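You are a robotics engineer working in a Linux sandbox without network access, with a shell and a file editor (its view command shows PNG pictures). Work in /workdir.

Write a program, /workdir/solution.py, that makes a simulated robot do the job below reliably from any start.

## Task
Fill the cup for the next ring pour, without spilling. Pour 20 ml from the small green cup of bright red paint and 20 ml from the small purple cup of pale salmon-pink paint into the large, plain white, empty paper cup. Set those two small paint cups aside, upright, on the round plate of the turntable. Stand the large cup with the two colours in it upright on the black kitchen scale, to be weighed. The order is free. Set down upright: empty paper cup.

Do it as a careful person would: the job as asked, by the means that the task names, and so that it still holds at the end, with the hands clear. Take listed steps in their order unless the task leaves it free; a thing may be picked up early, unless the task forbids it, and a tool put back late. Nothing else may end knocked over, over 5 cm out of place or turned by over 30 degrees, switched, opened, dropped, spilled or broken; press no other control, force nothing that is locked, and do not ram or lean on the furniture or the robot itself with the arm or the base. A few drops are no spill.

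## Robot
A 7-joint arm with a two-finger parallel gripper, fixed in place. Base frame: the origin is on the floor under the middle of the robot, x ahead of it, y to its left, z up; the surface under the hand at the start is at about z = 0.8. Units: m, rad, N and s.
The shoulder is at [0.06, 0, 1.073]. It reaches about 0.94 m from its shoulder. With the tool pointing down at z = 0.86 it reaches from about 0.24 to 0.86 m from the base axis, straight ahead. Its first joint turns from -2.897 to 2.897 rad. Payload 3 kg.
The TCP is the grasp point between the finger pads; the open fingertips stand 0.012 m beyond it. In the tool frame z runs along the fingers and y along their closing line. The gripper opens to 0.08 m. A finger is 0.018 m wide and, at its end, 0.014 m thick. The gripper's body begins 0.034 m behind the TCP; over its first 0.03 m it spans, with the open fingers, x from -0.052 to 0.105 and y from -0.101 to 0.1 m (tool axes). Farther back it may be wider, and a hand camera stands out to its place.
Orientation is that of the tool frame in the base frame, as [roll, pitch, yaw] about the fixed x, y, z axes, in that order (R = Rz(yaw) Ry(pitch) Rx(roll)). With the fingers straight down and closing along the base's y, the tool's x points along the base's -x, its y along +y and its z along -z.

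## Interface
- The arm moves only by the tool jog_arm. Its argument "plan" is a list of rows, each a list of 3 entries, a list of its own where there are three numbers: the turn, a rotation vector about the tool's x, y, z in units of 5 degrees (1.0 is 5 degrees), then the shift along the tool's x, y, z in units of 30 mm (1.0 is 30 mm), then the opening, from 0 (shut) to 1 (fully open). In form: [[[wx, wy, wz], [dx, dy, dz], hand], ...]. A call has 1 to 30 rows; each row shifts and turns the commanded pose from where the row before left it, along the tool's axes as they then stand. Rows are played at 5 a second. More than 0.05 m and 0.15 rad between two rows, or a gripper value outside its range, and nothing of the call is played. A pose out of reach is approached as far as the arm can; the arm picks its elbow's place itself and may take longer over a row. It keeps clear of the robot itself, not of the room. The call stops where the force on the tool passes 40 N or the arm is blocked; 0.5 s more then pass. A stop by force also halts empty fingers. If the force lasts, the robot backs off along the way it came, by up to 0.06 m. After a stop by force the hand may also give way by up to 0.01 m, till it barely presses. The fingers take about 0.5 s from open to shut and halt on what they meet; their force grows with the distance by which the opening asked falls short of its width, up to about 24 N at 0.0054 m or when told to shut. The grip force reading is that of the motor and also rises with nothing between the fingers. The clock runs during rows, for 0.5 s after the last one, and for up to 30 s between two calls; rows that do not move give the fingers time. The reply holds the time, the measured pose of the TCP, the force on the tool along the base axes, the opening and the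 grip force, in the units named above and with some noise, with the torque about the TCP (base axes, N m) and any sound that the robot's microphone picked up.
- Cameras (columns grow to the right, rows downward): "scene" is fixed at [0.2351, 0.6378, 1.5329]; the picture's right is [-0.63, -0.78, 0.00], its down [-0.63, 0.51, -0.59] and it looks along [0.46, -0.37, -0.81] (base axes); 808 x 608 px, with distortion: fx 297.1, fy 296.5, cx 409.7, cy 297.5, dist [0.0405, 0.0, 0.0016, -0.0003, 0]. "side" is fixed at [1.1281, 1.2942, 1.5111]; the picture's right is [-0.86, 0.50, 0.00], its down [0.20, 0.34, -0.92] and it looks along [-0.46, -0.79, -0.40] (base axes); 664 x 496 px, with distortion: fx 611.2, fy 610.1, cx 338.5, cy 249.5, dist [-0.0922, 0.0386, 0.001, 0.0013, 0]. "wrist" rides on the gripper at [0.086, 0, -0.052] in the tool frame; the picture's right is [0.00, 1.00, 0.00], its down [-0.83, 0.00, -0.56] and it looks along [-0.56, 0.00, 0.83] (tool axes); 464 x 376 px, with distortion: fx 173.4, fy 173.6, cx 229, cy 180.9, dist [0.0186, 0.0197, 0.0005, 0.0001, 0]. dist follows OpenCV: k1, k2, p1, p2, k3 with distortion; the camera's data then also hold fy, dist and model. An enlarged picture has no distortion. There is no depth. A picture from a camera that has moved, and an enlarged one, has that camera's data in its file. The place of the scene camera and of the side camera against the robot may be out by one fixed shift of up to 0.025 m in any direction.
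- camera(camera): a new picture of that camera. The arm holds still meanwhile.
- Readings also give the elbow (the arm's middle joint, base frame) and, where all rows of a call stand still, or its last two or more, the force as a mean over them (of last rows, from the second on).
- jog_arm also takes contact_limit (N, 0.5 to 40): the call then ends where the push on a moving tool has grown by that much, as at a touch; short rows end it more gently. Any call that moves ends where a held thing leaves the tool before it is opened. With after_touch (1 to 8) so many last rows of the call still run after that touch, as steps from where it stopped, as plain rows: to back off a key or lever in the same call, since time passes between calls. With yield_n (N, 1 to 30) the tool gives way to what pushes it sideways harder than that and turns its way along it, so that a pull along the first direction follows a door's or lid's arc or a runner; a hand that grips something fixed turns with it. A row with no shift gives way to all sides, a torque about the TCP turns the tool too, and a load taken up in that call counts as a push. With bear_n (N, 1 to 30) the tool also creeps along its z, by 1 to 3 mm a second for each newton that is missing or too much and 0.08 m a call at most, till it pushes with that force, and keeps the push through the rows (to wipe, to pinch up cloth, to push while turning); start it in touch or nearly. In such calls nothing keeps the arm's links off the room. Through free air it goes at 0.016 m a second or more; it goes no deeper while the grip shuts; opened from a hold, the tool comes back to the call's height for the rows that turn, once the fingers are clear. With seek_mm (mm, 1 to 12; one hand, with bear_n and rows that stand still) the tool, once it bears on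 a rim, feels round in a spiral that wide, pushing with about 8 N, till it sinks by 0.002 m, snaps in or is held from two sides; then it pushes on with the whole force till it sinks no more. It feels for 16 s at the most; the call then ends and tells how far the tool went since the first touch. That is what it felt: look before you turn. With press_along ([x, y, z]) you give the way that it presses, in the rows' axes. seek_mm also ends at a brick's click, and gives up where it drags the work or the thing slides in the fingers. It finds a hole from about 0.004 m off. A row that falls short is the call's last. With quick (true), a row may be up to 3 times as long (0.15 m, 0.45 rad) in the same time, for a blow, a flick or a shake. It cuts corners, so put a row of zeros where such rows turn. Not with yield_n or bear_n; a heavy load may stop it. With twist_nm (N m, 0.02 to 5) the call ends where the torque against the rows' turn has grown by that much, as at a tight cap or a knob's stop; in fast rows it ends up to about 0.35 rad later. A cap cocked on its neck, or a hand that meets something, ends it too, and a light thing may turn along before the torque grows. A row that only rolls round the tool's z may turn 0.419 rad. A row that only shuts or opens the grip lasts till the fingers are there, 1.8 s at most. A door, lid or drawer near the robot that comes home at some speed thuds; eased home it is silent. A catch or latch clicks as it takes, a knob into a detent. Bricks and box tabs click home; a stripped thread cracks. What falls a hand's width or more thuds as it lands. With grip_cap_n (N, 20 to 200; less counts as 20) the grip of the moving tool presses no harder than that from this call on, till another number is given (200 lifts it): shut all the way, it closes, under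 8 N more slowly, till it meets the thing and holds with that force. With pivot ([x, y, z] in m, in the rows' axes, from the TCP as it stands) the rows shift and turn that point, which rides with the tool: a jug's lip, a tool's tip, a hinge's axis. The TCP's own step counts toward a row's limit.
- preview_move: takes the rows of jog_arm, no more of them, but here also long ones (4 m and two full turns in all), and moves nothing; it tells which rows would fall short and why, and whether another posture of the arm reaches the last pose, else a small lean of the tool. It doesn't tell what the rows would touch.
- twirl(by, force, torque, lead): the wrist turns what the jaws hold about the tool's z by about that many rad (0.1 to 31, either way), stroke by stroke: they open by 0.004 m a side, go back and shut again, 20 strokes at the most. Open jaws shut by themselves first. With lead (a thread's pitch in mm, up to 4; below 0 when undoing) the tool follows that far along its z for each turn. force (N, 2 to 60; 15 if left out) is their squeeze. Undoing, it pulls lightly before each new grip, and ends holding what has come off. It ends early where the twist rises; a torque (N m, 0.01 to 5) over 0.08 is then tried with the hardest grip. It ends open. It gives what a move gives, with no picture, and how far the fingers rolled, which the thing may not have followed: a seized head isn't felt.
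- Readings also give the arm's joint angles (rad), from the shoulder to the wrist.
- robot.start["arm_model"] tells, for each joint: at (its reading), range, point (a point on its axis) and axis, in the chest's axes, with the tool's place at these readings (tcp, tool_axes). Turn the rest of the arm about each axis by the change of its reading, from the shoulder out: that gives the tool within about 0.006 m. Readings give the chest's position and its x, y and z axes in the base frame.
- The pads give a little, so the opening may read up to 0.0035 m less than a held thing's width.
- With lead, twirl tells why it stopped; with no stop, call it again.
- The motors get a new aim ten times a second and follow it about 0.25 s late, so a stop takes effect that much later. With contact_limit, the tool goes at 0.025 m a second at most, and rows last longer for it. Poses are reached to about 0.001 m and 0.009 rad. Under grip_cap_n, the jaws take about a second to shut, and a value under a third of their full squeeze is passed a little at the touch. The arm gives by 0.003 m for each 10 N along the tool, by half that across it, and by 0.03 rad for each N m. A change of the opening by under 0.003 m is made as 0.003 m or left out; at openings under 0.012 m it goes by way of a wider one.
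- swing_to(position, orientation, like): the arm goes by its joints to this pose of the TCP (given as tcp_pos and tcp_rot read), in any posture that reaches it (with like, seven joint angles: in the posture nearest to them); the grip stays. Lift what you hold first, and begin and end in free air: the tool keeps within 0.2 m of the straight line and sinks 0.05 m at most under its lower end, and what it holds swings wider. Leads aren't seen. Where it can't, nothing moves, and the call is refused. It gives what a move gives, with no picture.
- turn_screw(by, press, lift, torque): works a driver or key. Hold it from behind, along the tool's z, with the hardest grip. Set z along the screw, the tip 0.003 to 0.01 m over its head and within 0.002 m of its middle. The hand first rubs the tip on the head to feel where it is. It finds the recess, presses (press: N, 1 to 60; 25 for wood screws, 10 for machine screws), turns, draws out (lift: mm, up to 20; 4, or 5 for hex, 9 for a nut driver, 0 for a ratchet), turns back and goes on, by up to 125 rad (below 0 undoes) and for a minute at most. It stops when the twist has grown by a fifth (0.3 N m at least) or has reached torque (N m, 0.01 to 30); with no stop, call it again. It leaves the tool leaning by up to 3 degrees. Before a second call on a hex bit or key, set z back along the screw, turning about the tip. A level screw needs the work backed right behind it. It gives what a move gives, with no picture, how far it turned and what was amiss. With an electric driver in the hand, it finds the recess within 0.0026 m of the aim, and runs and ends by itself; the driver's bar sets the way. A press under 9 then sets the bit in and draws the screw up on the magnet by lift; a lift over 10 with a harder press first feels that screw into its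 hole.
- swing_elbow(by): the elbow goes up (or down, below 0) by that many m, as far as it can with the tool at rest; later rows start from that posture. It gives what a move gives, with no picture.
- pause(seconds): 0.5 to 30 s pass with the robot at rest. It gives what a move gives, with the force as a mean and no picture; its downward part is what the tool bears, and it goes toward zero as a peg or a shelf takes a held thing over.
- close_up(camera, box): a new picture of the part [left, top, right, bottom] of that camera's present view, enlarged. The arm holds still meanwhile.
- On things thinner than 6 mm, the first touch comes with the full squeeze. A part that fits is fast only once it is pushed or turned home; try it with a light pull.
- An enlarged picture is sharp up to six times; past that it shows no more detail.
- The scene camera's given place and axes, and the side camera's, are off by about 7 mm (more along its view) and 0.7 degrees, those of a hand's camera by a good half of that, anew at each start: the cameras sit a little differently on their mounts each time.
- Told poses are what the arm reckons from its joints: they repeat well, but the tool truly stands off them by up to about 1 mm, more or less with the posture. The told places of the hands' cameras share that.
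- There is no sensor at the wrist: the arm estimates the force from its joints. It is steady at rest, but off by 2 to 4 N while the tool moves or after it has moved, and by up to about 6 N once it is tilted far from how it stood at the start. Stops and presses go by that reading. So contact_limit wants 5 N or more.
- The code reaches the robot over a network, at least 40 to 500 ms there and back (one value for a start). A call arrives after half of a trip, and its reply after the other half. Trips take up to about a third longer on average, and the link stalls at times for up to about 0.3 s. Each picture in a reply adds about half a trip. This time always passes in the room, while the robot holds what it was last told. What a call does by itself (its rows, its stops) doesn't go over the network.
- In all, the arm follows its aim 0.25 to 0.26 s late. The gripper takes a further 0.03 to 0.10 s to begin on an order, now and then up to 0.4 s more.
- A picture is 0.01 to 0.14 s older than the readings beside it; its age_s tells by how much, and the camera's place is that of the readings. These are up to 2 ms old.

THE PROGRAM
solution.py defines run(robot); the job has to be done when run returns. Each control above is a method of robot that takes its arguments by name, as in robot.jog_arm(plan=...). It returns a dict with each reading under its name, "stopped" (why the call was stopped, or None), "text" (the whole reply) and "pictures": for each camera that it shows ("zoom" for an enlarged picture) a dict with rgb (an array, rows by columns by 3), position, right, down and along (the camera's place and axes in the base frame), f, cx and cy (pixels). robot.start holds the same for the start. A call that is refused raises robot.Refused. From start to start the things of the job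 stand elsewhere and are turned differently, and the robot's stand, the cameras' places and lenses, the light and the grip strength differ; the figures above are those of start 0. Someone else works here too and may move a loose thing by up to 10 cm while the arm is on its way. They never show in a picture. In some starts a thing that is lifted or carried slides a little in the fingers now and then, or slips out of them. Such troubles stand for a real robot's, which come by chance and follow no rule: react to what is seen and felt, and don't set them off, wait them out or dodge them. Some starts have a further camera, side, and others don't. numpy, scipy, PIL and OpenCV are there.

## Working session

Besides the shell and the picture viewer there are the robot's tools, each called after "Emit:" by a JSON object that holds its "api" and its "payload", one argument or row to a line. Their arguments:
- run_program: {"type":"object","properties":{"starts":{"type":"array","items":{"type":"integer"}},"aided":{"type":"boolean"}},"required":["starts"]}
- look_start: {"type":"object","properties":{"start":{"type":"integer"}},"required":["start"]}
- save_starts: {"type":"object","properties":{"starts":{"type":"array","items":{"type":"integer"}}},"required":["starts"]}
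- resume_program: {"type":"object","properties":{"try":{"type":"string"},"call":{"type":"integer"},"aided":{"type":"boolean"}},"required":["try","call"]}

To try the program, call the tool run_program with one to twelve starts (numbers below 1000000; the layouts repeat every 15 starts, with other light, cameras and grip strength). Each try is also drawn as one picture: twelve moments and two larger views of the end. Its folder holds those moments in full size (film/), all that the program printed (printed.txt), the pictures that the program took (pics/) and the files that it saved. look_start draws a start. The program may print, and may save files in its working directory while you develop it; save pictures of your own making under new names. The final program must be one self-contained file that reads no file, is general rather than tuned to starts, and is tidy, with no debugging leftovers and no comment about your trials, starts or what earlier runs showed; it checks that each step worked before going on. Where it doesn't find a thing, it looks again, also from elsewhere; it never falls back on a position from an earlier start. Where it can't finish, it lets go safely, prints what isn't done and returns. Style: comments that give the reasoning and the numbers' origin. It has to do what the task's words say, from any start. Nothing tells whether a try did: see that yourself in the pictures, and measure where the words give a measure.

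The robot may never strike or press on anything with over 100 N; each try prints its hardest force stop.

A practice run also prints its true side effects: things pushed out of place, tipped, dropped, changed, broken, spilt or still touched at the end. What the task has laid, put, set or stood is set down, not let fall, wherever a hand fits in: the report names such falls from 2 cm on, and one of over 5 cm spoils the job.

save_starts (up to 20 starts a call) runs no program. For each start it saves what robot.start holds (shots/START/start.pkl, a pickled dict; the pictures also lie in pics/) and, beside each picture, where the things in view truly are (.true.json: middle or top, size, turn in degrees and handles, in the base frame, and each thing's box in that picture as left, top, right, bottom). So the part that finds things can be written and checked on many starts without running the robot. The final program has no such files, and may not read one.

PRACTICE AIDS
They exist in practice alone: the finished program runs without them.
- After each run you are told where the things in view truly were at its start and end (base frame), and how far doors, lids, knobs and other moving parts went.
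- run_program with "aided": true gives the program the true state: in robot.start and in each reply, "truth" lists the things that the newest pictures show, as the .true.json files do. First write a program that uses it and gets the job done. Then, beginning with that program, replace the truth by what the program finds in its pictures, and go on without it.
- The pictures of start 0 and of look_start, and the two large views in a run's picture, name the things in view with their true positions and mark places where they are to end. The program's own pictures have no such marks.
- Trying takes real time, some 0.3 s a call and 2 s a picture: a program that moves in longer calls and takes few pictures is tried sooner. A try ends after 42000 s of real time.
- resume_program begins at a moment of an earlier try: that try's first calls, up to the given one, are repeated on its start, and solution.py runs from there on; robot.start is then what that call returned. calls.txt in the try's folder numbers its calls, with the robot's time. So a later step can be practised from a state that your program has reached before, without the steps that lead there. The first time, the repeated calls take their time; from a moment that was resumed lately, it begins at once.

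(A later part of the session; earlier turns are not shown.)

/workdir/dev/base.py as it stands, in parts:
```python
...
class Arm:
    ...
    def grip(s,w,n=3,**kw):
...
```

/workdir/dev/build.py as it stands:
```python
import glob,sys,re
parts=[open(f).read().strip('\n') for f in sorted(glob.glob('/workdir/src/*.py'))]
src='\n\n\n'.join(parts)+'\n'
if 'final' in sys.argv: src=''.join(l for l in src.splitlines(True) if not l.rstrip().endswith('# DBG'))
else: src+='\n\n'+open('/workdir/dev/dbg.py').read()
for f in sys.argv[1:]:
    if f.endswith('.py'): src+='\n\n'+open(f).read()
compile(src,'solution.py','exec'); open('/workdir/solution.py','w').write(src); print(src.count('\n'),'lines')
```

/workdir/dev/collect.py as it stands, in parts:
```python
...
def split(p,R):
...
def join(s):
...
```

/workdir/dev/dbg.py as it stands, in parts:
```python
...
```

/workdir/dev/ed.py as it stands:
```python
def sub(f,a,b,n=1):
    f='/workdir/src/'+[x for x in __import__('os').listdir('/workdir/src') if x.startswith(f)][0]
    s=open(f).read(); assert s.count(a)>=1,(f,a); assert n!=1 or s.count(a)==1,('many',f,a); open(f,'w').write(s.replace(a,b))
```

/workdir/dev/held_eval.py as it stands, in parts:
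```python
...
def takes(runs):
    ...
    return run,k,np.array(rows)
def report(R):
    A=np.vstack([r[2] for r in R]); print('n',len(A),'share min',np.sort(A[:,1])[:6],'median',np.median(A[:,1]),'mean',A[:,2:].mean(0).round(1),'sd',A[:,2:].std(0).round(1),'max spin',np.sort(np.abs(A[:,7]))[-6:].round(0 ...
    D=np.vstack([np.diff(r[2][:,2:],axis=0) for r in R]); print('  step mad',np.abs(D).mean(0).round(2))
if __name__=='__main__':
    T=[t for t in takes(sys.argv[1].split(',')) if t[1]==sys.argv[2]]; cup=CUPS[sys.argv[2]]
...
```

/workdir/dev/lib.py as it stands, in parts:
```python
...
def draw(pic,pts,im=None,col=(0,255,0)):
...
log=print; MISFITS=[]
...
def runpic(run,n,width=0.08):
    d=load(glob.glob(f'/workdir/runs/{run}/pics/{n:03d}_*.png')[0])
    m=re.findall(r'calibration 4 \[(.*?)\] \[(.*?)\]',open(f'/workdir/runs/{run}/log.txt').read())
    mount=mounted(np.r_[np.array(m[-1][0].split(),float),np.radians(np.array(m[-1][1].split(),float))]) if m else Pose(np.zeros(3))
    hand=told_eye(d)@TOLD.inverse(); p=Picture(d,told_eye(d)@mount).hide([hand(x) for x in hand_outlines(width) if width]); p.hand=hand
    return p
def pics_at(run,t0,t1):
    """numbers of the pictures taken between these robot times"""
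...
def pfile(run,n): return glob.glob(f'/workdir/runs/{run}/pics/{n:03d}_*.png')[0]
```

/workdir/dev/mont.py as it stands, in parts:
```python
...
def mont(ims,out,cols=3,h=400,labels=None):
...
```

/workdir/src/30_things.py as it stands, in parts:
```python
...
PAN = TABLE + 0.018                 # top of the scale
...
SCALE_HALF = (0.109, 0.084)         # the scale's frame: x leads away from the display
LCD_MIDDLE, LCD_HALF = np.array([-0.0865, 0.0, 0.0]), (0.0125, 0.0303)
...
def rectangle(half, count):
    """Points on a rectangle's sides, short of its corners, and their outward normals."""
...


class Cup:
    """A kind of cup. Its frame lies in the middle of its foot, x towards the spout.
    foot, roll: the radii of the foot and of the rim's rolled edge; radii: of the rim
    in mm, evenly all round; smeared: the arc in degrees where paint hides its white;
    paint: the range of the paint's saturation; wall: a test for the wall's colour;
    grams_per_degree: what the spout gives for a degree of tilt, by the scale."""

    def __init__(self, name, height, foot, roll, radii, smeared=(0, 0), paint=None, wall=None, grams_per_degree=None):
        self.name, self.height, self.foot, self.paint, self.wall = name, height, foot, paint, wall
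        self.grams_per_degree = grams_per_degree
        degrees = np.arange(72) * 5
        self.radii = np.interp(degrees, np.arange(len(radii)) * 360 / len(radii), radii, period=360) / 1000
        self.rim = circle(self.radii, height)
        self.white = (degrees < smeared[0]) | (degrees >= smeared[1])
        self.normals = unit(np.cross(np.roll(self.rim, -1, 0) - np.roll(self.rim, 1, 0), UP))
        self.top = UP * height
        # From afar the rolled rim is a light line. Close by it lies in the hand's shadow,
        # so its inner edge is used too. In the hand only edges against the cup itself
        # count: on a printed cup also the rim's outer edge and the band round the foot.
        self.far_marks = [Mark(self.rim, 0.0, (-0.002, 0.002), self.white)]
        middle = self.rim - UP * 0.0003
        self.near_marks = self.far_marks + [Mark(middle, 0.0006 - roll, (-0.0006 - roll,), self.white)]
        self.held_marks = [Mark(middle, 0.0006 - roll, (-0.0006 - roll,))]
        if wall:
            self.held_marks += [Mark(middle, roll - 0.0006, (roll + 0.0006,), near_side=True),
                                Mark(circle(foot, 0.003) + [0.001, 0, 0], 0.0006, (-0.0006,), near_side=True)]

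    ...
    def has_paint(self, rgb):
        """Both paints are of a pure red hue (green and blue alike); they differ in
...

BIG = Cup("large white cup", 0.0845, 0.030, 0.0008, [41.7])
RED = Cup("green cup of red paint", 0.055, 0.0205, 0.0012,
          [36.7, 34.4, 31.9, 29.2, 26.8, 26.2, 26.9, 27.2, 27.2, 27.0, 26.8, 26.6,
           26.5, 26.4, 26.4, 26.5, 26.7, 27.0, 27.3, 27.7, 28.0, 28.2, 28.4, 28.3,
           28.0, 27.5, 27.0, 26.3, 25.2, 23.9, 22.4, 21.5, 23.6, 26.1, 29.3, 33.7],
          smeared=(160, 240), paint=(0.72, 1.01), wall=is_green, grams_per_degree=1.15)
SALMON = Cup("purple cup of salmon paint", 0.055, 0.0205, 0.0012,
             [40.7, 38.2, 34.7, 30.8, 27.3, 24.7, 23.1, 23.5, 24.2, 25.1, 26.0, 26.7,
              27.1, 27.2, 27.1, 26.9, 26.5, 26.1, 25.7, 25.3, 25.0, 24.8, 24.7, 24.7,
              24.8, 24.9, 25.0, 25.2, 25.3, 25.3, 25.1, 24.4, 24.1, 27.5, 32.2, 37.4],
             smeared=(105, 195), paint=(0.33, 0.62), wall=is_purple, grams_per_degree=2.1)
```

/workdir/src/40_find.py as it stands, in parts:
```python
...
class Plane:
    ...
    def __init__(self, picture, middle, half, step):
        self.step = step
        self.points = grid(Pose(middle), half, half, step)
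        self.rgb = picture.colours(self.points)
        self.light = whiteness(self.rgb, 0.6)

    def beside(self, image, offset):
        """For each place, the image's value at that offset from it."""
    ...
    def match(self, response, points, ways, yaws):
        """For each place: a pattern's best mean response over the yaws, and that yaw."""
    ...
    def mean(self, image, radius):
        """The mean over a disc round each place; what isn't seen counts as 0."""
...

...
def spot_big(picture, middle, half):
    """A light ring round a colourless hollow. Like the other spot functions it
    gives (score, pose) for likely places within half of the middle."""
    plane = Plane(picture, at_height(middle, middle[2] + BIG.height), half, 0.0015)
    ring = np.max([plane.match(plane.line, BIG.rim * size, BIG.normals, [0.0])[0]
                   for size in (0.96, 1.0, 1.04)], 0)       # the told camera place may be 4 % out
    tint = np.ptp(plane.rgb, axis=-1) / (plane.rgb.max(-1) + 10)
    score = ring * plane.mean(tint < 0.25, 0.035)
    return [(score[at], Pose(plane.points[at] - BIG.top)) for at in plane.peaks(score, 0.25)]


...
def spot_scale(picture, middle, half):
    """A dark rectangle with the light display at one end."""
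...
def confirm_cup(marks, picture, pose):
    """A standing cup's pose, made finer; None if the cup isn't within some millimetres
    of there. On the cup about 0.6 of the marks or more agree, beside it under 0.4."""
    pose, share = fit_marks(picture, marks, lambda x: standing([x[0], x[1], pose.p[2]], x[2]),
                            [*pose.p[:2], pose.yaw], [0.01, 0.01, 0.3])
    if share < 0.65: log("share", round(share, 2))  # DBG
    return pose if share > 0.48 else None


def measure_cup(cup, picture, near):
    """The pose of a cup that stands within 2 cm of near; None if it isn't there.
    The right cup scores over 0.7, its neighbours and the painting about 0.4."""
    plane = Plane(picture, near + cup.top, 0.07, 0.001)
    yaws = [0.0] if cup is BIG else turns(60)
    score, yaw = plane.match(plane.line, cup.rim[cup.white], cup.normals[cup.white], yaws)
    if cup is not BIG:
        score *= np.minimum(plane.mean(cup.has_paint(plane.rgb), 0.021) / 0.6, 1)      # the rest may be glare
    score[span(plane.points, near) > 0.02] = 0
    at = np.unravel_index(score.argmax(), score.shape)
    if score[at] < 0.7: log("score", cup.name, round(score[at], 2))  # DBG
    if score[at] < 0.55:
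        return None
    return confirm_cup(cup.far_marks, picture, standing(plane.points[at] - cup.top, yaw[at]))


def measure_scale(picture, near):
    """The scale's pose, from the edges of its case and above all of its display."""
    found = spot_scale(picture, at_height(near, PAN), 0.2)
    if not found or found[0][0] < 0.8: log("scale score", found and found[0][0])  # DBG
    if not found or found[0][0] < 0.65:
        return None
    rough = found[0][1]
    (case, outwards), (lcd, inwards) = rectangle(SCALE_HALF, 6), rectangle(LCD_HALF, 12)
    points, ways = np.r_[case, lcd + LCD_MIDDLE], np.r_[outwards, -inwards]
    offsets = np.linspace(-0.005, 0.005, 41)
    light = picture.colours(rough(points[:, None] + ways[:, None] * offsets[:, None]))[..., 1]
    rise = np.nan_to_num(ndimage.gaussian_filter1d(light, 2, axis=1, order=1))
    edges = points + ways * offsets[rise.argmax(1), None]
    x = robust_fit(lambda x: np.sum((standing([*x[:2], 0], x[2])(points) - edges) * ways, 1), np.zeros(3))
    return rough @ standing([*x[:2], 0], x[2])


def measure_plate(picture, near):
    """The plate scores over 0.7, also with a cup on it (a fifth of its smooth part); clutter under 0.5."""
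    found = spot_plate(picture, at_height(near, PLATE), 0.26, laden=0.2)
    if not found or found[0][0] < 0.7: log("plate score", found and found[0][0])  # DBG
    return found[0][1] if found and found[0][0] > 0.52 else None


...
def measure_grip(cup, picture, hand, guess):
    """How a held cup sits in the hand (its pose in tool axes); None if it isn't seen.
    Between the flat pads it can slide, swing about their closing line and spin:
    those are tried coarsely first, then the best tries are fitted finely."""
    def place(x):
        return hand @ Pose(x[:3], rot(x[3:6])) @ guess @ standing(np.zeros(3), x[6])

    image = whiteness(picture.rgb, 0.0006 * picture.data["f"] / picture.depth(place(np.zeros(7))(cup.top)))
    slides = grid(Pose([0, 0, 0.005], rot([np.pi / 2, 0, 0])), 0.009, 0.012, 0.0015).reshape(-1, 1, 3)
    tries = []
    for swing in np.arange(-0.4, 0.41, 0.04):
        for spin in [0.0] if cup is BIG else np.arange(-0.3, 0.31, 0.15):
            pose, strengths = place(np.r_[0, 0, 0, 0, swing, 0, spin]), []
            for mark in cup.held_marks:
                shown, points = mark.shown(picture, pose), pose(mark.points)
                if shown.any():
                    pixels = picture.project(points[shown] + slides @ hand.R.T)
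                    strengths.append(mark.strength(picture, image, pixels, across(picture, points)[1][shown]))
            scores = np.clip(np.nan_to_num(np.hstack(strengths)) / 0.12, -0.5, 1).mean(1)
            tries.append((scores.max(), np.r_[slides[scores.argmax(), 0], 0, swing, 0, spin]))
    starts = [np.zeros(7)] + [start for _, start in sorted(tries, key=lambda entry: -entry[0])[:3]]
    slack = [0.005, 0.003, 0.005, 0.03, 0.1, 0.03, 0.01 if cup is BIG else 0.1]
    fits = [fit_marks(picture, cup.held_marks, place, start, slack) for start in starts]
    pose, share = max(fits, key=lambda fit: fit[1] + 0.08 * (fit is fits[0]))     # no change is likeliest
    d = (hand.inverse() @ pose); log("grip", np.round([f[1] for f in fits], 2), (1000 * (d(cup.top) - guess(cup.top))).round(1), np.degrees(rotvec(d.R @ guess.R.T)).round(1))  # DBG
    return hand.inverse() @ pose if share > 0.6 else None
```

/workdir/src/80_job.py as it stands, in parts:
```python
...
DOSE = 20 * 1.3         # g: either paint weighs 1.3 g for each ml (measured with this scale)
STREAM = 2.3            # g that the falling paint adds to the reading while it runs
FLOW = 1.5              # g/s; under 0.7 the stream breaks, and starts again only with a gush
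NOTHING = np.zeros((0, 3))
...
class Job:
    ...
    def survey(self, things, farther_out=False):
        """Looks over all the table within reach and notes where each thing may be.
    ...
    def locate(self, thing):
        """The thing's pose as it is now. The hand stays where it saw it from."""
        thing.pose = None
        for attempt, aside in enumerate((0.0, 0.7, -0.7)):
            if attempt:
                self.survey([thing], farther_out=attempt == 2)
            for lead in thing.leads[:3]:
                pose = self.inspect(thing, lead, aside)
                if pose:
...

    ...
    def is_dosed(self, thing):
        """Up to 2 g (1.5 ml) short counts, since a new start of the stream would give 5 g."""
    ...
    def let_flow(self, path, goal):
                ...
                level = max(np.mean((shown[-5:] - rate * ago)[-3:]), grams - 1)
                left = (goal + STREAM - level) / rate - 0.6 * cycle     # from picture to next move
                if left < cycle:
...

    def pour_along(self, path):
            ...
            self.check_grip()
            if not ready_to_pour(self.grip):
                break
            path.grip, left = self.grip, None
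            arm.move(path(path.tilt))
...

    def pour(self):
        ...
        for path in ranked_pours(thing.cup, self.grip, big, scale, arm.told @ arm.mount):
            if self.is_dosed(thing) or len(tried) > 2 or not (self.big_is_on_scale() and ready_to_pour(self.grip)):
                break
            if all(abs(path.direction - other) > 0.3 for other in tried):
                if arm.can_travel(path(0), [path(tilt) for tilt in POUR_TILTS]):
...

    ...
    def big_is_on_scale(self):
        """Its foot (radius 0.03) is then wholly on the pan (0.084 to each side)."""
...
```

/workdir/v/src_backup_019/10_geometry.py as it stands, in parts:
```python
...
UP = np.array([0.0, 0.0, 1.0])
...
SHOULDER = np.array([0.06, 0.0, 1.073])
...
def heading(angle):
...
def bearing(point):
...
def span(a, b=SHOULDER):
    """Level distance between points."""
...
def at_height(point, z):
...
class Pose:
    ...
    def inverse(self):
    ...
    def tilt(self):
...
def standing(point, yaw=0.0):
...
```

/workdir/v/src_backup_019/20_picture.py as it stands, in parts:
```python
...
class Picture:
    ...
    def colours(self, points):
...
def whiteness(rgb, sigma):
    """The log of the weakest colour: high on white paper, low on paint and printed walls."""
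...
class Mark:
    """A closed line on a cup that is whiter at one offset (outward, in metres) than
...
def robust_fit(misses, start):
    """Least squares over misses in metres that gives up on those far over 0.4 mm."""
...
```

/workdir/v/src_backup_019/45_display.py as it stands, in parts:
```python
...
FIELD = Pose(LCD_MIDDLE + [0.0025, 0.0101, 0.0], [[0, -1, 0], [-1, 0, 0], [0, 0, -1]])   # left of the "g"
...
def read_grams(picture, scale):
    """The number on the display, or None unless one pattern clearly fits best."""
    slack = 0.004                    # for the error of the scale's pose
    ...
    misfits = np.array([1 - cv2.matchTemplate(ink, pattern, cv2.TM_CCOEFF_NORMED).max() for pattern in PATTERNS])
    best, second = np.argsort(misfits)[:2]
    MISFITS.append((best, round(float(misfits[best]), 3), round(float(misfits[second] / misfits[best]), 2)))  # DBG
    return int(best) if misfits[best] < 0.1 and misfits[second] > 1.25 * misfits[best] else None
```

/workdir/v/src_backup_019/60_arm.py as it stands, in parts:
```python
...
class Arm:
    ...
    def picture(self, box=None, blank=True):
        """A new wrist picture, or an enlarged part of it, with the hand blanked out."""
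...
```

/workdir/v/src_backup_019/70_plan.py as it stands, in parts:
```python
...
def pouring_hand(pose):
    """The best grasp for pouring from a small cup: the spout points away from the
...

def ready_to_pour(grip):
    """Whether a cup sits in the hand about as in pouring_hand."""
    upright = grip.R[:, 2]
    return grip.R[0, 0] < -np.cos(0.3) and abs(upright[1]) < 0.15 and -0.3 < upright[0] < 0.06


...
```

View /workdir/v/a.png

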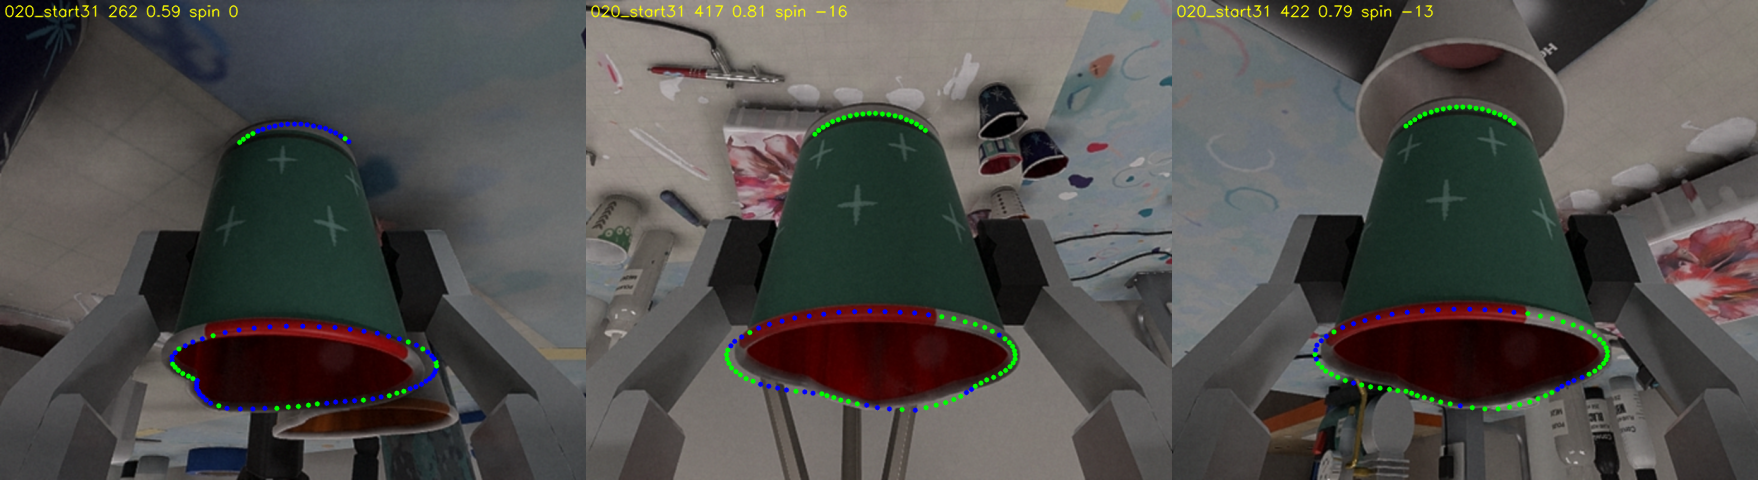

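```bash
cd /workdir && python3 - <<'EOF'
exec(open('/workdir/dev/ed.py').read())
sub('30','''    foot, roll: the radii of the foot and of the rim's rolled edge; radii: of the rim
    in mm, evenly all round; smeared: the arc in degrees where paint hides its white;
    paint: the range of the paint's saturation; wall: a test for the wall's colour;
    grams_per_degree: what the spout gives for a degree of tilt, by the scale."""

    def __init__(self, name, height, foot, roll, radii, smeared=(0, 0), paint=None, wall=None, grams_per_degree=None):
''','''    foot: its radius there; radii: of the rim in mm, evenly all round; roll: how far
    inside and outside of that the rim's edges show; smeared: the arc in degrees where
    paint hides its white; paint: the range of the paint's saturation; wall: a test for
    the wall's colour; grams_per_degree: what the spout gives for a degree of tilt."""

    def __init__(self, name, height, foot, roll, radii, smeared=(0, 0), paint=None, wall=None, grams_per_degree=None):
''')
sub('30','''        middle = self.rim - UP * 0.0003
        self.near_marks = self.far_marks + [Mark(middle, 0.0006 - roll, (-0.0006 - roll,), self.white)]
        self.held_marks = [Mark(middle, 0.0006 - roll, (-0.0006 - roll,))]
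        if wall:
            self.held_marks += [Mark(middle, roll - 0.0006, (roll + 0.0006,), near_side=True),
''','''        middle, (inner, outer) = self.rim - UP * 0.0003, roll
        self.near_marks = self.far_marks + [Mark(middle, 0.0006 - inner, (-0.0006 - inner,), self.white)]
        self.held_marks = [Mark(middle, 0.0006 - inner, (-0.0006 - inner,))]
        if wall:
            self.held_marks += [Mark(middle, outer - 0.0006, (outer + 0.0006,), near_side=True),
''')
sub('30','0.0845, 0.030, 0.0008, [41.7]','0.0845, 0.030, (0.0008, 0.0008), [41.7]')
sub('30','red paint", 0.055, 0.0205, 0.0012,','red paint", 0.055, 0.0205, (0.0017, 0.0012),')
sub('30','salmon paint", 0.055, 0.0205, 0.0012,','salmon paint", 0.055, 0.0205, (0.0012, 0.0012),')
sub('40','''    pose, share = max(fits, key=lambda fit: fit[1] + 0.08 * (fit is fits[0]))     # no change is likeliest
''','''    # No change is likeliest. The rim is seen at a flat angle, so a spin needs the clearest evidence.
    pose, share = max(fits, key=lambda fit: fit[1] + 0.08 * (fit is fits[0])
                      - 0.6 * abs(((hand @ guess).inverse() @ fit[0]).yaw))
''')
sub('40','''0.01 if cup is BIG else 0.1]''','''0.01 if cup is BIG else 0.06]''')
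sub('40','''        self.light = whiteness(self.rgb, 0.6)
''','''        self.light = whiteness(self.rgb, 0.6)
        self.colourless = np.ptp(self.rgb, axis=-1) < 0.25 * (self.rgb.max(-1) + 10)
''')
sub('40','''    tint = np.ptp(plane.rgb, axis=-1) / (plane.rgb.max(-1) + 10)
    score = ring * plane.mean(tint < 0.25, 0.035)
''','''    score = ring * plane.mean(plane.colourless, 0.035)
''')
sub('40','''    if cup is not BIG:
        score *= np.minimum(plane.mean(cup.has_paint(plane.rgb), 0.021) / 0.6, 1)      # the rest may be glare
''','''    if cup is not BIG:                          # the lamps' glare may cover most of the paint
        coloured = np.maximum(1 - plane.mean(plane.colourless, 0.021), 0.4)
        score *= np.minimum(plane.mean(cup.has_paint(plane.rgb), 0.021) / coloured / 0.6, 1)
''')
sub('40','''On the cup about 0.6 of the marks or more agree, beside it under 0.4."""''','''On the cup over 0.7 of the marks agree, beside it about 0.4 at most."""''')
sub('40','''return pose if share > 0.48 else None''','''return pose if share > 0.52 else None''')
sub('40','''if share < 0.65: log("share"''','''if share < 0.72: log("share"''')
EOF
cat > v/t.py <<'EOF'
exec(open('/workdir/dev/held_eval.py').read().split("if __name__")[0])
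for k in ('green','purple'):
    T=[t for t in takes(['019','020']) if t[1]==k]
    with Pool(2) as pool: R=pool.map(chain,T)
    print(k); report(R)
EOF
OMP_NUM_THREADS=1 timeout 575 python3 v/t.py
```

```text
green
n 121 share min [0.6  0.7  0.73 0.73 0.74 0.75] median 0.84 mean [-1.5 -0.3  1.6 -0.2 -0.5  0.3] sd [0.9 1.1 2.4 0.9 0.3 1.5] max spin [4. 4. 4. 4. 7. 7.]
  step mad [0.19 0.09 0.31 0.19 0.12 0.45]
purpleTraceback (most recent call last):
  File "/workdir/v/t.py", line 5, in <module>
    print(k); report(R)
              ~~~~~~^^^
  File "<string>", line 40, in report
    return _nx.concatenate(arrs, 0, dtype=dtype, casting=casting)
           ~~~~~~~~~~~~~~~^^^^^^^^^^^^^^^^^^^^^^^^^^^^^^^^^^^^^^^
ValueError: all the input array dimensions except for the concatenation axis must match exactly, but along dimension 1, the array at index 0 has size 0 and the array at index 1 has size 8
```

```bash
cd /workdir && cat > dev/scale_eval.py <<'EOF'
exec(open('/workdir/dev/lib.py').read())
from multiprocessing import Pool
from PIL import Image
def scale_cases(runs):
    for d in sorted(glob.glob('/workdir/runs/0*_start*')):
        run=d.split('/')[-1]
        if run[:3] not in runs: continue
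        for l in open(d+'/log.txt'):
            m=re.match(r'(\d+) located scale \[(.*?)\] (-?\d+) err \[(.*?)\] yaw (-?\d+)',l)
            if m:
                p=np.array(m[2].split(),float); e=np.array(m[4].split(),float)/1000; true=standing(at_height(p-e,PAN),np.radians(float(m[3])-float(m[5])+90))
                n=pics_at(run,float(m[1])-0.6,float(m[1])+2.5)
                if n: yield run,n[0],true
def ev(c):
    global log; log=lambda *a:None
    run,n,true=c; P=runpic(run,n,0); s=measure_scale(P,true.p)
    if s is None: return run,n,np.full(3,np.nan)
    d=true.inverse()@s; return run,n,np.r_[1000*(d(FIELD.p)-FIELD.p)[:2],np.degrees(d.yaw)]
if __name__=='__main__':
    with Pool(2) as pool: R=pool.map(ev,list(scale_cases(sys.argv[1].split(','))))
    A=np.array([r[2] for r in R]); print(len(A),np.isnan(A[:,0]).sum(),np.nanmean(A,0),np.nanstd(A,0))
    for r in sorted(R,key=lambda r:-abs(np.nan_to_num(r[2][2])))[:5]: print(r)
EOF
OMP_NUM_THREADS=1 timeout 575 python3 dev/scale_eval.py 019,020
```

```text
91 0 [ 0.4636 -0.3959 -0.3195] [1.2043 0.9932 0.4133]
('020_start26', 300, array([ 0.3596, -1.2643, -3.2182]))
('020_start27', 125, array([-0.6913, -0.594 , -1.1926]))
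('019_start18', 128, array([ 1.5875,  1.0659, -1.1646]))
('020_start30', 316, array([-0.7056, -1.1019, -1.0087]))
('020_start25', 86, array([-0.681 ,  0.2952, -0.927 ]))
```

```bash
cd /workdir && sed -i 's/^def report(R):/def report(R):\n    R=[r for r in R if len(r[2])]/' dev/held_eval.py && cat > v/t.py <<'EOF'
exec(open('/workdir/dev/scale_eval.py').read().split("if __name__")[0])
run,n,true=[c for c in scale_cases(['020']) if c[0]=='020_start26' and c[1]==300][0]
P=runpic(run,n,0); found=spot_scale(P,true.p,0.2); rough=found[0][1]; print(found[0][0],rough.p-true.p,np.degrees(rough.yaw))
(case, outwards), (lcd, inwards) = rectangle(SCALE_HALF, 6), rectangle(LCD_HALF, 12)
points, ways = np.r_[case, lcd + LCD_MIDDLE], np.r_[outwards, -inwards]
offsets = np.linspace(-0.005, 0.005, 41)
light = P.colours(rough(points[:, None] + ways[:, None] * offsets[:, None]))[..., 1]
rise = np.nan_to_num(ndimage.gaussian_filter1d(light, 2, axis=1, order=1))
print((offsets[rise.argmax(1)]*1000).round(1))
edges = points + ways * offsets[rise.argmax(1), None]
im=draw(P,rough(edges)); cv2.imwrite('/workdir/v/a.png',im)
EOF
python3 v/t.py
```

```text
0.77001476 [ 0.    -0.006  0.   ] -3.999999999999969
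[-2.   4.   4.5  0.   3.8 -0.5  0.3 -4.   4.5  2.5  2.  -0.3  3.8  4.5  2.8 -0.7 -0.7 -2.5  1.3 -0.7 -2.8 -4.5 -0.5 -1.  -0.7 -0.3  0.   0.3  0.5  1.   1.3  1.5  1.7
  2.   2.3  2.5  2.8  0.7  0.5  0.7  1.   1.   1.3  1.3  1.5  1.5  1.7  1.7 -2.  -1.7 -1.5 -1.3 -0.7 -0.5 -0.3  0.   0.3  0.7  1.   1.3 -1.7 -1.5 -1.5 -1.5 -1.3 -1.3
 -1.  -0.7 -0.7 -0.5 -0.5 -0.3]
```

View /workdir/v/a.png

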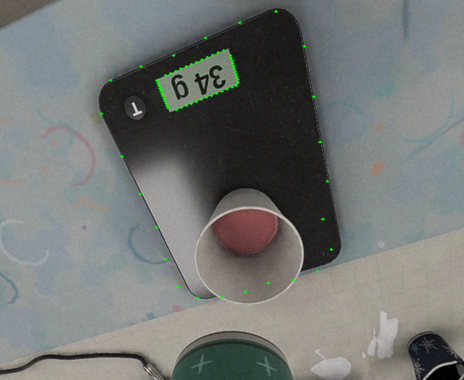

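```bash
cd /workdir && python3 - <<'EOF'
exec(open('/workdir/dev/ed.py').read())
s=open('/workdir/src/40_find.py').read()
a=s.index('def measure_scale'); b=s.index('def measure_plate')
s=s[:a]+'''def fit_edges(picture, pose, points, ways):
    """A level pose, moved by up to 5 mm so that at its points it gets lighter along the ways."""
    offsets = np.linspace(-0.005, 0.005, 41)
    light = picture.colours(pose(points[:, None] + ways[:, None] * offsets[:, None]))[..., 1]
    rise = np.nan_to_num(ndimage.gaussian_filter1d(light, 2, axis=1, order=1))
    edges = points + ways * offsets[rise.argmax(1), None]
    x = robust_fit(lambda x: np.sum((standing([*x[:2], 0], x[2])(points) - edges) * ways, 1), np.zeros(3))
    return pose @ standing([*x[:2], 0], x[2])


def measure_scale(picture, near):
    """The scale scores over 0.7, also with glare and a cup on it; clutter under 0.55.
    The display's edges are the clearest, so they are fitted first."""
    found = spot_scale(picture, at_height(near, PAN), 0.2)
    if not found or found[0][0] < 0.72: log("scale score", found and found[0][0])  # DBG
    if not found or found[0][0] < 0.62:
        return None
    (case, outwards), (lcd, inwards) = rectangle(SCALE_HALF, 6), rectangle(LCD_HALF, 12)
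    pose = fit_edges(picture, found[0][1], lcd + LCD_MIDDLE, -inwards)
    return fit_edges(picture, pose, np.r_[case, lcd + LCD_MIDDLE], np.r_[outwards, -inwards])


'''+s[b:]
open('/workdir/src/40_find.py','w').write(s)
EOF
OMP_NUM_THREADS=1 timeout 575 python3 dev/scale_eval.py 019,020
cat > v/t.py <<'EOF'
exec(open('/workdir/dev/lib.py').read())
# clutter scores of the scale pattern in the survey's wide pictures
S=[]
for s in range(20,32):
    run=f'020_start{s}'; true=np.array(re.search(r'located scale \[(.*?)\]',open(f'/workdir/runs/{run}/log.txt').read())[1].split(),float)
    for f in sorted(glob.glob(f'/workdir/runs/{run}/pics/0[0-2]*_wrist.png'))[2:6]:
        P=runpic(run,int(f.split('/')[-1][:3])); sw=bearing(P.hand.p)
        S+=[(round(float(sc),2),run[4:]) for sc,p in spot_scale(P,at_height(SHOULDER,PAN)+heading(sw)*0.58,0.45) if span(p.p,true)>0.05]
print(sorted(S)[-6:])
print(pics_at('020_start28',465,475),pics_at('020_start28',421,432))
EOF
python3 v/t.py; cut -c1-220 runs/020_start28/log.txt | awk '$1>=370 && $1<=440'; ls runs/020_start28/film
```

```text
91 0 [ 0.4484 -0.3607 -0.2029] [1.2226 0.999  0.1594]
('020_start27', 49, array([-0.9183, -0.3008, -0.7126]))
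('020_start27', 79, array([-0.826 , -0.0272, -0.7075]))
('020_start27', 265, array([-0.9635,  0.3319, -0.5383]))
('020_start20', 126, array([ 0.111 , -0.747 , -0.4665]))
('020_start27', 390, array([-0.5306,  0.017 , -0.4592]))
[(0.57, 'start30'), (0.57, 'start30'), (0.57, 'start30'), (0.58, 'start22'), (0.58, 'start23'), (0.59, 'start20')]
[465, 468, 471] [431, 433, 435]
376 scale score 0.76400185
376 located scale [ 0.4016 -0.05    0.818 ] -1 err [ 2. -0.  9.] yaw 89 tilt 0/0
380 located large white cup [ 0.4365 -0.0491  0.818 ] 3 err [1. 1. 0.] yaw -124 tilt 0/0
380 grip [0.78 0.8  0.76 0.77] [ 0.9  1.3 -0.3] [-0.1 -0.  -0. ]
380     err [ 2.  1. -1.] yaw -1 tilt 0/1
380 pours [(0.08, 35), (0.07, -45), (0.06, 30), (0.06, 40)]
386 grip [0.79 0.67 0.67 0.69] [-0.5 -0.8 -0.3] [-0.   0.   0.4]
386     err [ 1.  1. -2.] yaw -1 tilt 0/1
425 pour 34 14.0:34 16.0:34 18.0:34 20.0:34 22.0:34 24.0:34 26.0:34 28.0:34 30.0:34 32.0:34 34.0:35 36.0:34 38.0:35 40.0:35 42.0:36 43.4:37 44.9:39 46.3:40 47.7:42 49.2:43 50.6:45 52.0:47 53.5:48 54.9:50 56.3:51 57.8:54 
00_0s.png
01_28s.png
02_54s.png
03_78s.png
04_102s.png
05_134s.png
06_160s.png
07_202s.png
08_251s.png
09_315s.png
10_396s.png
11_473s.png
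```

```bash
cd /workdir && python3 - <<'EOF'
exec(open('/workdir/dev/ed.py').read())
sub('40','clutter under 0.55.','clutter under 0.6.')
sub('40','found[0][0] < 0.62:','found[0][0] < 0.65:')
EOF
cat > v/t.py <<'EOF'
exec(open('/workdir/dev/lib.py').read())
L=[('020_start28',n) for n in (433,435,465,468,471)]
mont([pfile(r,n) for r,n in L],'/workdir/v/a.png',5,300,[f'{r[4:]} {n}' for r,n in L])
EOF
python3 v/t.py; awk '$2>=419 && $2<=432' runs/020_start28/calls.txt; grep -h "pour " runs/019*/log.txt runs/020*/log.txt | grep -v "pour [89] " | sed -E 's/^[0-9]+ pour ([0-9]+) .* (3[0-9]\.0:[0-9]+ [^ ]+ [^ ]+ [^ ]+ [^ ]+ [^ ]+) .* ([^ ]+ [^ ]+ [^ ]+ \[.*\] -> [0-9A-Za-z]+).*/\1 | \2 .. \3/' | cut -c1-170
```

```text
388 419.9 s jog_arm
389 420.0 s close_up
390 420.9 s jog_arm
391 421.1 s close_up
392 422.8 s jog_arm
393 422.9 s close_up
394 425.2 s pause
395 425.3 s close_up
396 429.2 s jog_arm
33 | 38.0:33 40.0:33 42.0:33 44.0:36 45.4:37 46.9:38 .. 56.9:54 58.3:56 59.8:58 [cycle 1.1 rate 2.2 level 58.6 left 0.6] -> 58
34 | 38.0:34 40.0:37 41.4:38 42.9:40 44.3:41 45.8:42 .. 57.9:56 59.5:57 61.1:60 [cycle 1.2 rate 1.6 level 59.5 left 1.0] -> 61
33 | 38.0:33 40.0:33 42.0:37 43.4:39 44.7:40 46.0:42 .. 58.7:56 60.1:58 61.6:61 [cycle 1.1 rate 1.8 level 60.3 left -0.1] -> 60
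33 | 38.0:33 40.0:37 41.8:39 43.7:40 45.5:42 47.3:43 .. 56.4:53 58.3:56 60.1:58 [cycle 1.4 rate 1.7 level 58.0 left 1.2] -> 59
33 | 38.0:37 39.4:37 40.9:37 42.3:39 43.7:40 45.2:42 .. 58.1:55 59.5:57 61.0:59 [cycle 1.1 rate 1.6 level 58.7 left 1.0] -> 60
34 | 36.0:36 38.5:38 41.0:39 43.4:40 45.9:42 48.4:44 .. 55.8:53 58.3:56 60.8:59 [cycle 1.9 rate 1.7 level 59.1 left 0.8] -> 60
33 | 38.0:33 40.0:37 41.3:38 42.6:39 43.9:40 45.2:41 .. 58.3:55 59.6:57 60.9:59 [cycle 1.0 rate 1.7 level 58.7 left 0.9] -> 59
322 pour 35 14.0:35 16.0:35 18.0:35 20.0:35 22.0:35 24.0:35 26.0:35 28.0:35 30.0:35 32.0:35 34.0:35 36.0:35 38.0:35 40.0:35 42.0:35 44.0:38 45.6:36 47.6:39 49.1:41 50.7:4
33 | 38.0:33 40.0:36 41.3:37 42.6:37 43.9:38 45.2:39 .. 58.3:55 59.6:58 60.9:60 [cycle 1.0 rate 2.4 level 60.0 left -0.1] -> 59
34 | 38.0:34 40.0:34 42.0:37 43.2:39 44.3:40 45.5:41 .. 58.4:57 59.6:59 60.8:61 [cycle 0.9 rate 1.9 level 60.9 left 0.2] -> 60
33 | 38.0:33 40.0:33 42.0:33 44.0:35 45.3:36 46.6:36 .. 58.3:55 59.7:57 61.0:59 [cycle 1.0 rate 2.1 level 59.0 left 0.5] -> 60
33 | 36.0:36 37.6:37 39.1:37 40.7:38 42.3:39 43.8:41 .. 57.9:55 59.5:57 61.0:60 [cycle 1.2 rate 1.8 level 59.8 left 0.1] -> 60
504 pour 34 14.0:34 16.0:34 18.0:34 20.0:34 22.0:34 24.0:34 26.0:34 28.0:34 30.0:34 32.0:34 34.0:34 36.0:34 38.0:34 40.0:38 42.7:40 45.5:42 48.2:45 51.0:48 53.7:51 56.4:5
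534 pour 34 -> 59 worst 0.084 1.11
34 | 38.0:37 39.2:38 40.3:39 41.5:40 42.7:41 43.9:42 .. 60.3:59 61.5:60 62.7:63 [cycle 0.9 rate 2.0 level 62.4 left -0.6] -> 62
34 | 38.0:35 40.0:35 42.0:36 43.4:37 44.9:39 46.3:40 .. 60.7:57 62.1:59 63.5:61 [cycle 1.1 rate 1.7 level 60.8 left 0.2] -> 63
164 SETBACK the pour from the purple cup of salmon paint is unfinished
33 | 38.0:34 40.0:34 42.0:34 44.0:38 45.4:38 46.9:40 .. 58.3:55 59.8:57 61.2:60 [cycle 1.1 rate 2.0 level 59.5 left 0.3] -> 59
34 | 38.0:34 40.0:37 42.0:39 43.8:40 45.8:42 47.7:44 .. 57.3:55 59.1:57 60.9:60 [cycle 1.5 rate 1.9 level 60.1 left 0.3] -> 60
33 | 38.0:36 39.2:37 40.3:38 41.5:39 42.7:39 43.9:41 .. 59.1:57 60.3:58 61.5:60 [cycle 0.9 rate 1.6 level 59.8 left 0.4] -> 60
```

View /workdir/v/a.png

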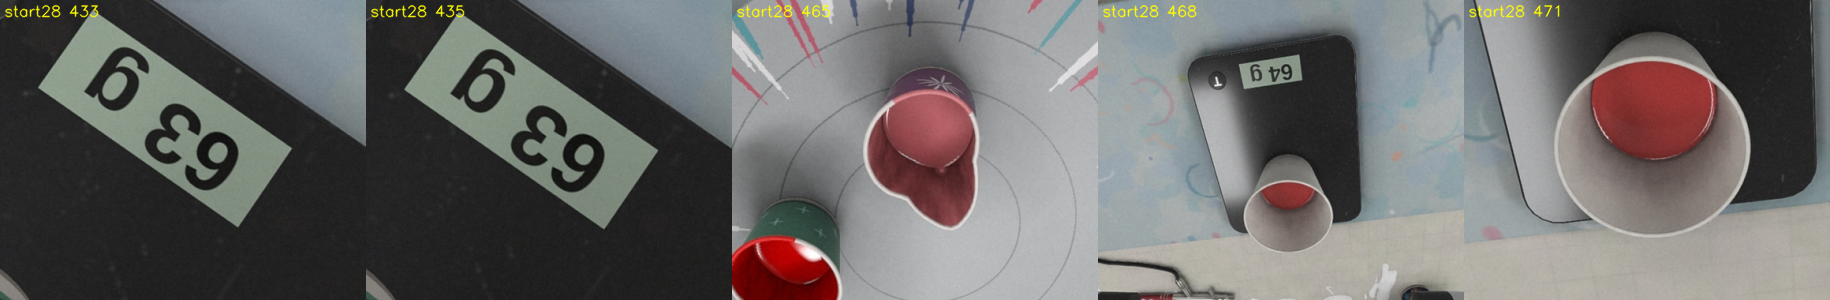

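```bash
cd /workdir && cat > dev/pours.py <<'EOF'
exec(open('/workdir/dev/lib.py').read())
log=lambda *a:None
runs=sys.argv[1].split(',')
for d in sorted(glob.glob('/workdir/runs/0*_start*'),key=lambda s:(s.split('/')[-1][:3],int(s.split('start')[-1]))):
    run=d.split('/')[-1]
    if run[:3] not in runs: continue
    L=open(d+'/log.txt').read().splitlines(); out=[]
    for k,l in enumerate(L):
        if ' pours ' in l: dr=re.search(r'\(.*?, (-?\d+)\)',l); dr=dr and dr[1]
        if '    err' in l: err=l.split('err')[1]
        m=re.match(r'\d+ pour (\d+) (.*) -> (\w+)',l)
        if m:
            tr=np.array(re.findall(r'([\d.]+):(\d+)',m[2]),float); b=int(m[1]); c=re.search(r'cycle ([\d.]+) rate ([\d.]+) level ([\d.]+) left (-?[\d.]+)',m[2])
            if len(tr)<3: continue
            on=np.argmax(tr[:,1]>b+1)
            out.append(f"{dr:>3} on {tr[on,0]:.0f} {(tr[on-1:on+3,1]-b).astype(int)} @55 {np.interp(55,tr[:,0],tr[:,1])-b:.0f} end {tr[-1,0]:.1f} -> {m[3] if m[3]=='None' else int(m[3])-b} ({m[3]})"+re.sub(r'\[.*\]','',err).replace(' tilt',''))
    m=[re.match(r'(\d+) located scale \[(.*?)\] (-?\d+)',l) for l in L]; m=[x for x in m if x][-1]
    n=pics_at(run,float(m[1])-0.6,float(m[1])+2.5)[0]; P=runpic(run,n,0); MISFITS.clear()
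    read_grams(P,standing(np.array(m[2].split(),float),np.radians(float(m[3]))))
    print(run[4:].replace('start',''),' | '.join(out),'| final',MISFITS[0][0])
EOF
python3 dev/pours.py 019,020
```

```text
5 -45 on 46 [ 1  4  7 10] @55 22 end 56.9 -> 26 (34)  yaw -3 1/1 | -45 on 36 [0 2 4 5] @55 18 end 60.8 -> 26 (60)  yaw 0 0/0 | final 61
15  40 on 46 [0 2 5 7] @55 23 end 57.1 -> 25 (33)  yaw -4 1/1 | -50 on 44 [0 3 4 5] @55 17 end 59.8 -> 25 (58)  yaw 11 2/1 | final 58
16  35 on 46 [0 2 5 8] @55 23 end 57.1 -> 26 (34)  yaw -3 2/1 | -45 on 40 [0 3 4 6] @55 18 end 61.1 -> 27 (61)  yaw 0 0/0 | final 62
17 -45 on 46 [0 2 4 7] @55 24 end 56.2 -> 25 (33)  yaw -4 0/2 |  35 on 42 [0 4 6 7] @55 19 end 61.6 -> 27 (60)  yaw -1 1/1 | final 60
18  35 on 46 [0 3 6 9] @55 23 end 57.0 -> 25 (33)  yaw -1 3/1 | -45 on 40 [0 4 6 7] @55 18 end 60.1 -> 26 (59)  yaw -1 0/1 | final 59
19 -40 on 46 [0 2 4 7] @55 22 end 57.0 -> 25 (33)  yaw -0 0/2 | -45 on 38 [0 4 4 4] @55 19 end 61.0 -> 27 (60)  yaw -1 0/1 | final 60
20 -40 on 46 [0 2 4 6] @55 23 end 56.7 -> 25 (33)  yaw 0 0/2 | -50 on 40 [0 4 5 6] @55 18 end 60.9 -> 26 (59)  yaw -1 0/1 | final 59
21 -45 on 48 [ 1  3  7 10] @55 21 end 58.3 -> 26 (35)  yaw -5 0/2 | -45 on 44 [0 3 1 4] @55 15 end 60.1 -> 27 (62)  yaw 13 2/1 | final 62
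22  35 on 46 [0 2 5 7] @55 23 end 56.7 -> 25 (33)  yaw -2 3/1 |  35 on 40 [0 3 4 4] @55 17 end 60.9 -> 26 (59)  yaw 6 0/2 | final 59
23  35 on 46 [0 2 4 6] @55 23 end 57.0 -> 25 (33)  yaw -3 1/1 |  35 on 42 [0 3 5 6] @55 18 end 60.8 -> 26 (60)  yaw 6 0/2 | final 61
24 -45 on 48 [ 1  5  8 10] @55 23 end 56.6 -> 25 (33)  yaw -2 0/2 |  40 on 44 [0 2 3 3] @55 16 end 61.0 -> 27 (60)  yaw 14 0/1 | final 60
25 -50 on 46 [0 2 4 7] @55 22 end 57.4 -> 25 (33)  yaw 1 1/1 | -50 on 36 [-3  3  4  4] @55 18 end 61.0 -> 27 (60)  yaw -1 0/1 | final 60
26 -45 on 46 [ 1  4  7 10] @55 22 end 57.6 -> 26 (34)  yaw -1 0/2 | -60 on 40 [0 4 6 8] @55 19 end 56.4 -> None (None)  yaw 0 0/1 | final 59
27  35 on 48 [ 1  4  7 10] @55 23 end 57.0 -> 26 (34)  yaw -2 0/2 |  60 on 38 [0 3 4 5] @55 18 end 62.7 -> 28 (62)  yaw -1 1/1 | final 62
28  35 on 46 [0 2 6 8] @55 24 end 57.0 -> 26 (34)  yaw -2 2/1 |  35 on 42 [1 2 3 5] @55 16 end 63.5 -> 29 (63)  yaw -1 0/1 | final 64
29  35 on 46 [0 2 5 7] @55 23 end 57.0 -> 25 (33)  yaw -2 0/2 | -45 on 44 [1 5 5 7] @55 17 end 61.2 -> 26 (59)  yaw 5 0/2 | final 59
30  35 on 46 [1 3 6 9] @55 23 end 56.7 -> 26 (34)  yaw -3 0/2 | -45 on 40 [0 3 5 6] @55 17 end 60.9 -> 26 (60)  yaw -1 0/0 | final 60
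31  35 on 48 [ 1  5  8 11] @55 24 end 56.4 -> 25 (33)  yaw -3 1/1 | -50 on 38 [0 3 4 5] @55 18 end 61.5 -> 27 (60)  yaw -1 0/0 | final 60
```

```bash
cd /workdir && grep -h "pour 33" runs/020_start25/log.txt | cut -c1-260; cat > v/t.py <<'EOF'
exec(open('/workdir/dev/lib.py').read())
log=lambda *a:None
run='020_start25'
L=open(f'/workdir/runs/{run}/log.txt').read().splitlines()
m=[re.match(r'(\d+) located scale \[(.*?)\] (-?\d+)',l) for l in L]; m=[x for x in m if x and int(x[1])<330][-1]
sc=standing(np.array(m[2].split(),float),np.radians(float(m[3]))); ims=[];lab=[]
for n in pics_at(run,303,313):
    P=runpic(run,n,0); MISFITS.clear(); read_grams(P,sc); ims.append(pfile(run,n)); lab.append(str(MISFITS[0][0])+' '+str(MISFITS[0][1:]) if MISFITS else '')
mont(ims,'/workdir/v/a.png',9,170,lab)
EOF
python3 v/t.py
```

```text
337 pour 33 14.0:33 16.0:33 18.0:33 20.0:33 22.0:33 24.0:33 26.0:33 28.0:33 30.0:33 32.0:33 34.0:30 36.0:36 37.6:37 39.1:37 40.7:38 42.3:39 43.8:41 45.4:42 47.0:43 48.5:45 50.1:46 51.7:47 53.2:49 54.8:51 56.3:53 57.9:55 59.5:57 61.0:60 [cycle 1.2 rate 1.8 leve
```

View /workdir/v/a.png

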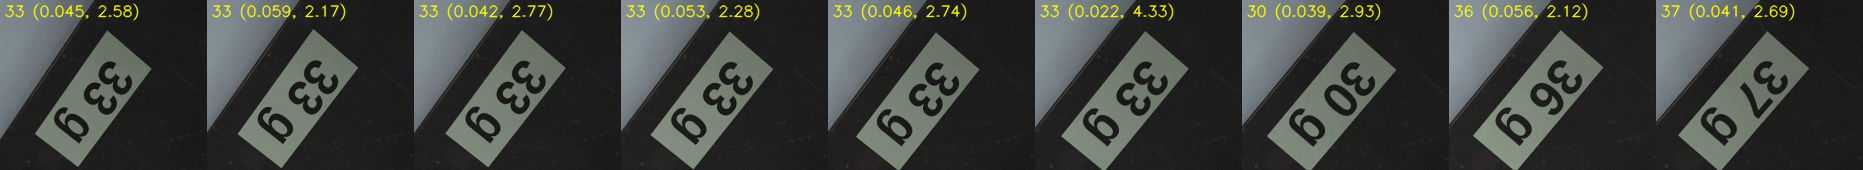

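```bash
cd /workdir && python3 - <<'EOF'
exec(open('/workdir/dev/ed.py').read())
sub('30','''the wall's colour; grams_per_degree: what the spout gives for a degree of tilt."""

    def __init__(self, name, height, foot, roll, radii, smeared=(0, 0), paint=None, wall=None, grams_per_degree=None):
        self.name, self.height, self.foot, self.paint, self.wall = name, height, foot, paint, wall
        self.grams_per_degree = grams_per_degree
''','''the wall's colour. Measured with the scale: grams_per_degree, what the spout gives for
    a degree of tilt; stream, the grams by which the falling paint makes the scale read high."""

    def __init__(self, name, height, foot, roll, radii, smeared=(0, 0), paint=None, wall=None,
                 grams_per_degree=None, stream=None):
        self.name, self.height, self.foot, self.paint, self.wall = name, height, foot, paint, wall
        self.grams_per_degree, self.stream = grams_per_degree, stream
''')
sub('30','grams_per_degree=1.15)','grams_per_degree=1.15, stream=1.5)')
sub('30','grams_per_degree=2.1)','grams_per_degree=2.1, stream=2.6)')
sub('80','''STREAM = 2.3            # g that the falling paint adds to the reading while it runs
''','')
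sub('80','left = (goal + STREAM - level) / rate - 0.6 * cycle     # from picture to next move','left = (goal + path.cup.stream - level) / rate - 0.6 * cycle    # from picture to next move')
sub('70','''def ready_to_pour(grip):
    """Whether a cup sits in the hand about as in pouring_hand."""
    upright = grip.R[:, 2]
    return grip.R[0, 0] < -np.cos(0.3) and abs(upright[1]) < 0.15 and -0.3 < upright[0] < 0.06
''','''def ready_to_pour(grip, begun=False):
    """Whether a cup sits in the hand about as in pouring_hand. Once a pour is
    begun the limits are wider, so that the measure's jitter doesn't end it."""
    upright, slack = grip.R[:, 2], 0.06 * begun
    return (grip.R[0, 0] < -np.cos(0.3 + 2 * slack) and abs(upright[1]) < 0.15 + slack
            and -0.3 - slack < upright[0] < 0.06 + slack)
''')
sub('80','''            if not ready_to_pour(self.grip):
                break
            path.grip''','''            if not ready_to_pour(self.grip, begun=True):
                break
            path.grip''')
sub('80','''            if self.is_dosed(thing) or len(tried) > 2 or not (self.big_is_on_scale() and ready_to_pour(self.grip)):
                break
''','''            fit = self.big_is_on_scale() and ready_to_pour(self.grip, begun=True)
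            if self.is_dosed(thing) or len(tried) > 2 or not fit:
                break
''')
sub('80','''        """The thing's pose as it is now. The hand stays where it saw it from."""
        thing.pose = None
        for attempt, aside in enumerate((0.0, 0.7, -0.7)):
            if attempt:
                self.survey([thing], farther_out=attempt == 2)
''','''        """The thing's pose as it is now. The hand stays where it saw it from. Each attempt
        looks from another side, since glare may hide it; the last two search anew."""
        thing.pose = None
        for attempt, aside in enumerate((0.0, 0.7, -0.7, 0.35)):
            if attempt > 1:
                self.survey([thing], farther_out=attempt == 3)
''')
sub('45','''    """The number on the display, or None unless one pattern clearly fits best."""''','''    """The number on the display; None unless its pattern fits well (the right one misses
    by about 0.05), and clearly better than that of any number over 1 g away."""''')
sub('45','''    best, second = np.argsort(misfits)[:2]
''','''    best = misfits.argmin()
    rival = misfits[np.abs(np.arange(len(misfits)) - best) > 1].min()
''')
sub('45','round(float(misfits[second] / misfits[best]), 2)','round(float(rival / misfits[best]), 2)')
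sub('45','misfits[second] > 1.25','rival > 1.25')
EOF
python3 dev/build.py; cat > v/t.py <<'EOF'
exec(open('/workdir/dev/held_eval.py').read().split("if __name__")[0])
log=print
for n in (291,339):
    P=runpic('020_start31',n); print(measure_cup(RED,P,np.array([0.315,0.692,0.87])).p, measure_cup(SALMON,P,np.array([0.315,0.692,0.87])))
for k in ('purple',):
    T=[t for t in takes(['020']) if t[1]==k]
    with Pool(2) as pool: R=pool.map(chain,T)
    print(k); report(R)
EOF
OMP_NUM_THREADS=1 timeout 575 python3 v/t.py
```

```text
1469 lines
score green cup of red paint 0.7
score purple cup of salmon paint 0.17
[0.3141 0.6912 0.87  ] None
score green cup of red paint 0.65
score purple cup of salmon paint 0.14
[0.3143 0.6914 0.87  ] None
purple
n 53 share min [0.78 0.79 0.8  0.81 0.81 0.82] median 0.89 mean [-1.1 -0.1  0.5 -0.4 -1.1  0.8] sd [1.1 1.3 0.5 0.8 0.6 2.1] max spin [4. 4. 4. 4. 6. 7.]
  step mad [0.53 0.17 0.29 0.3  0.23 1.29]
```

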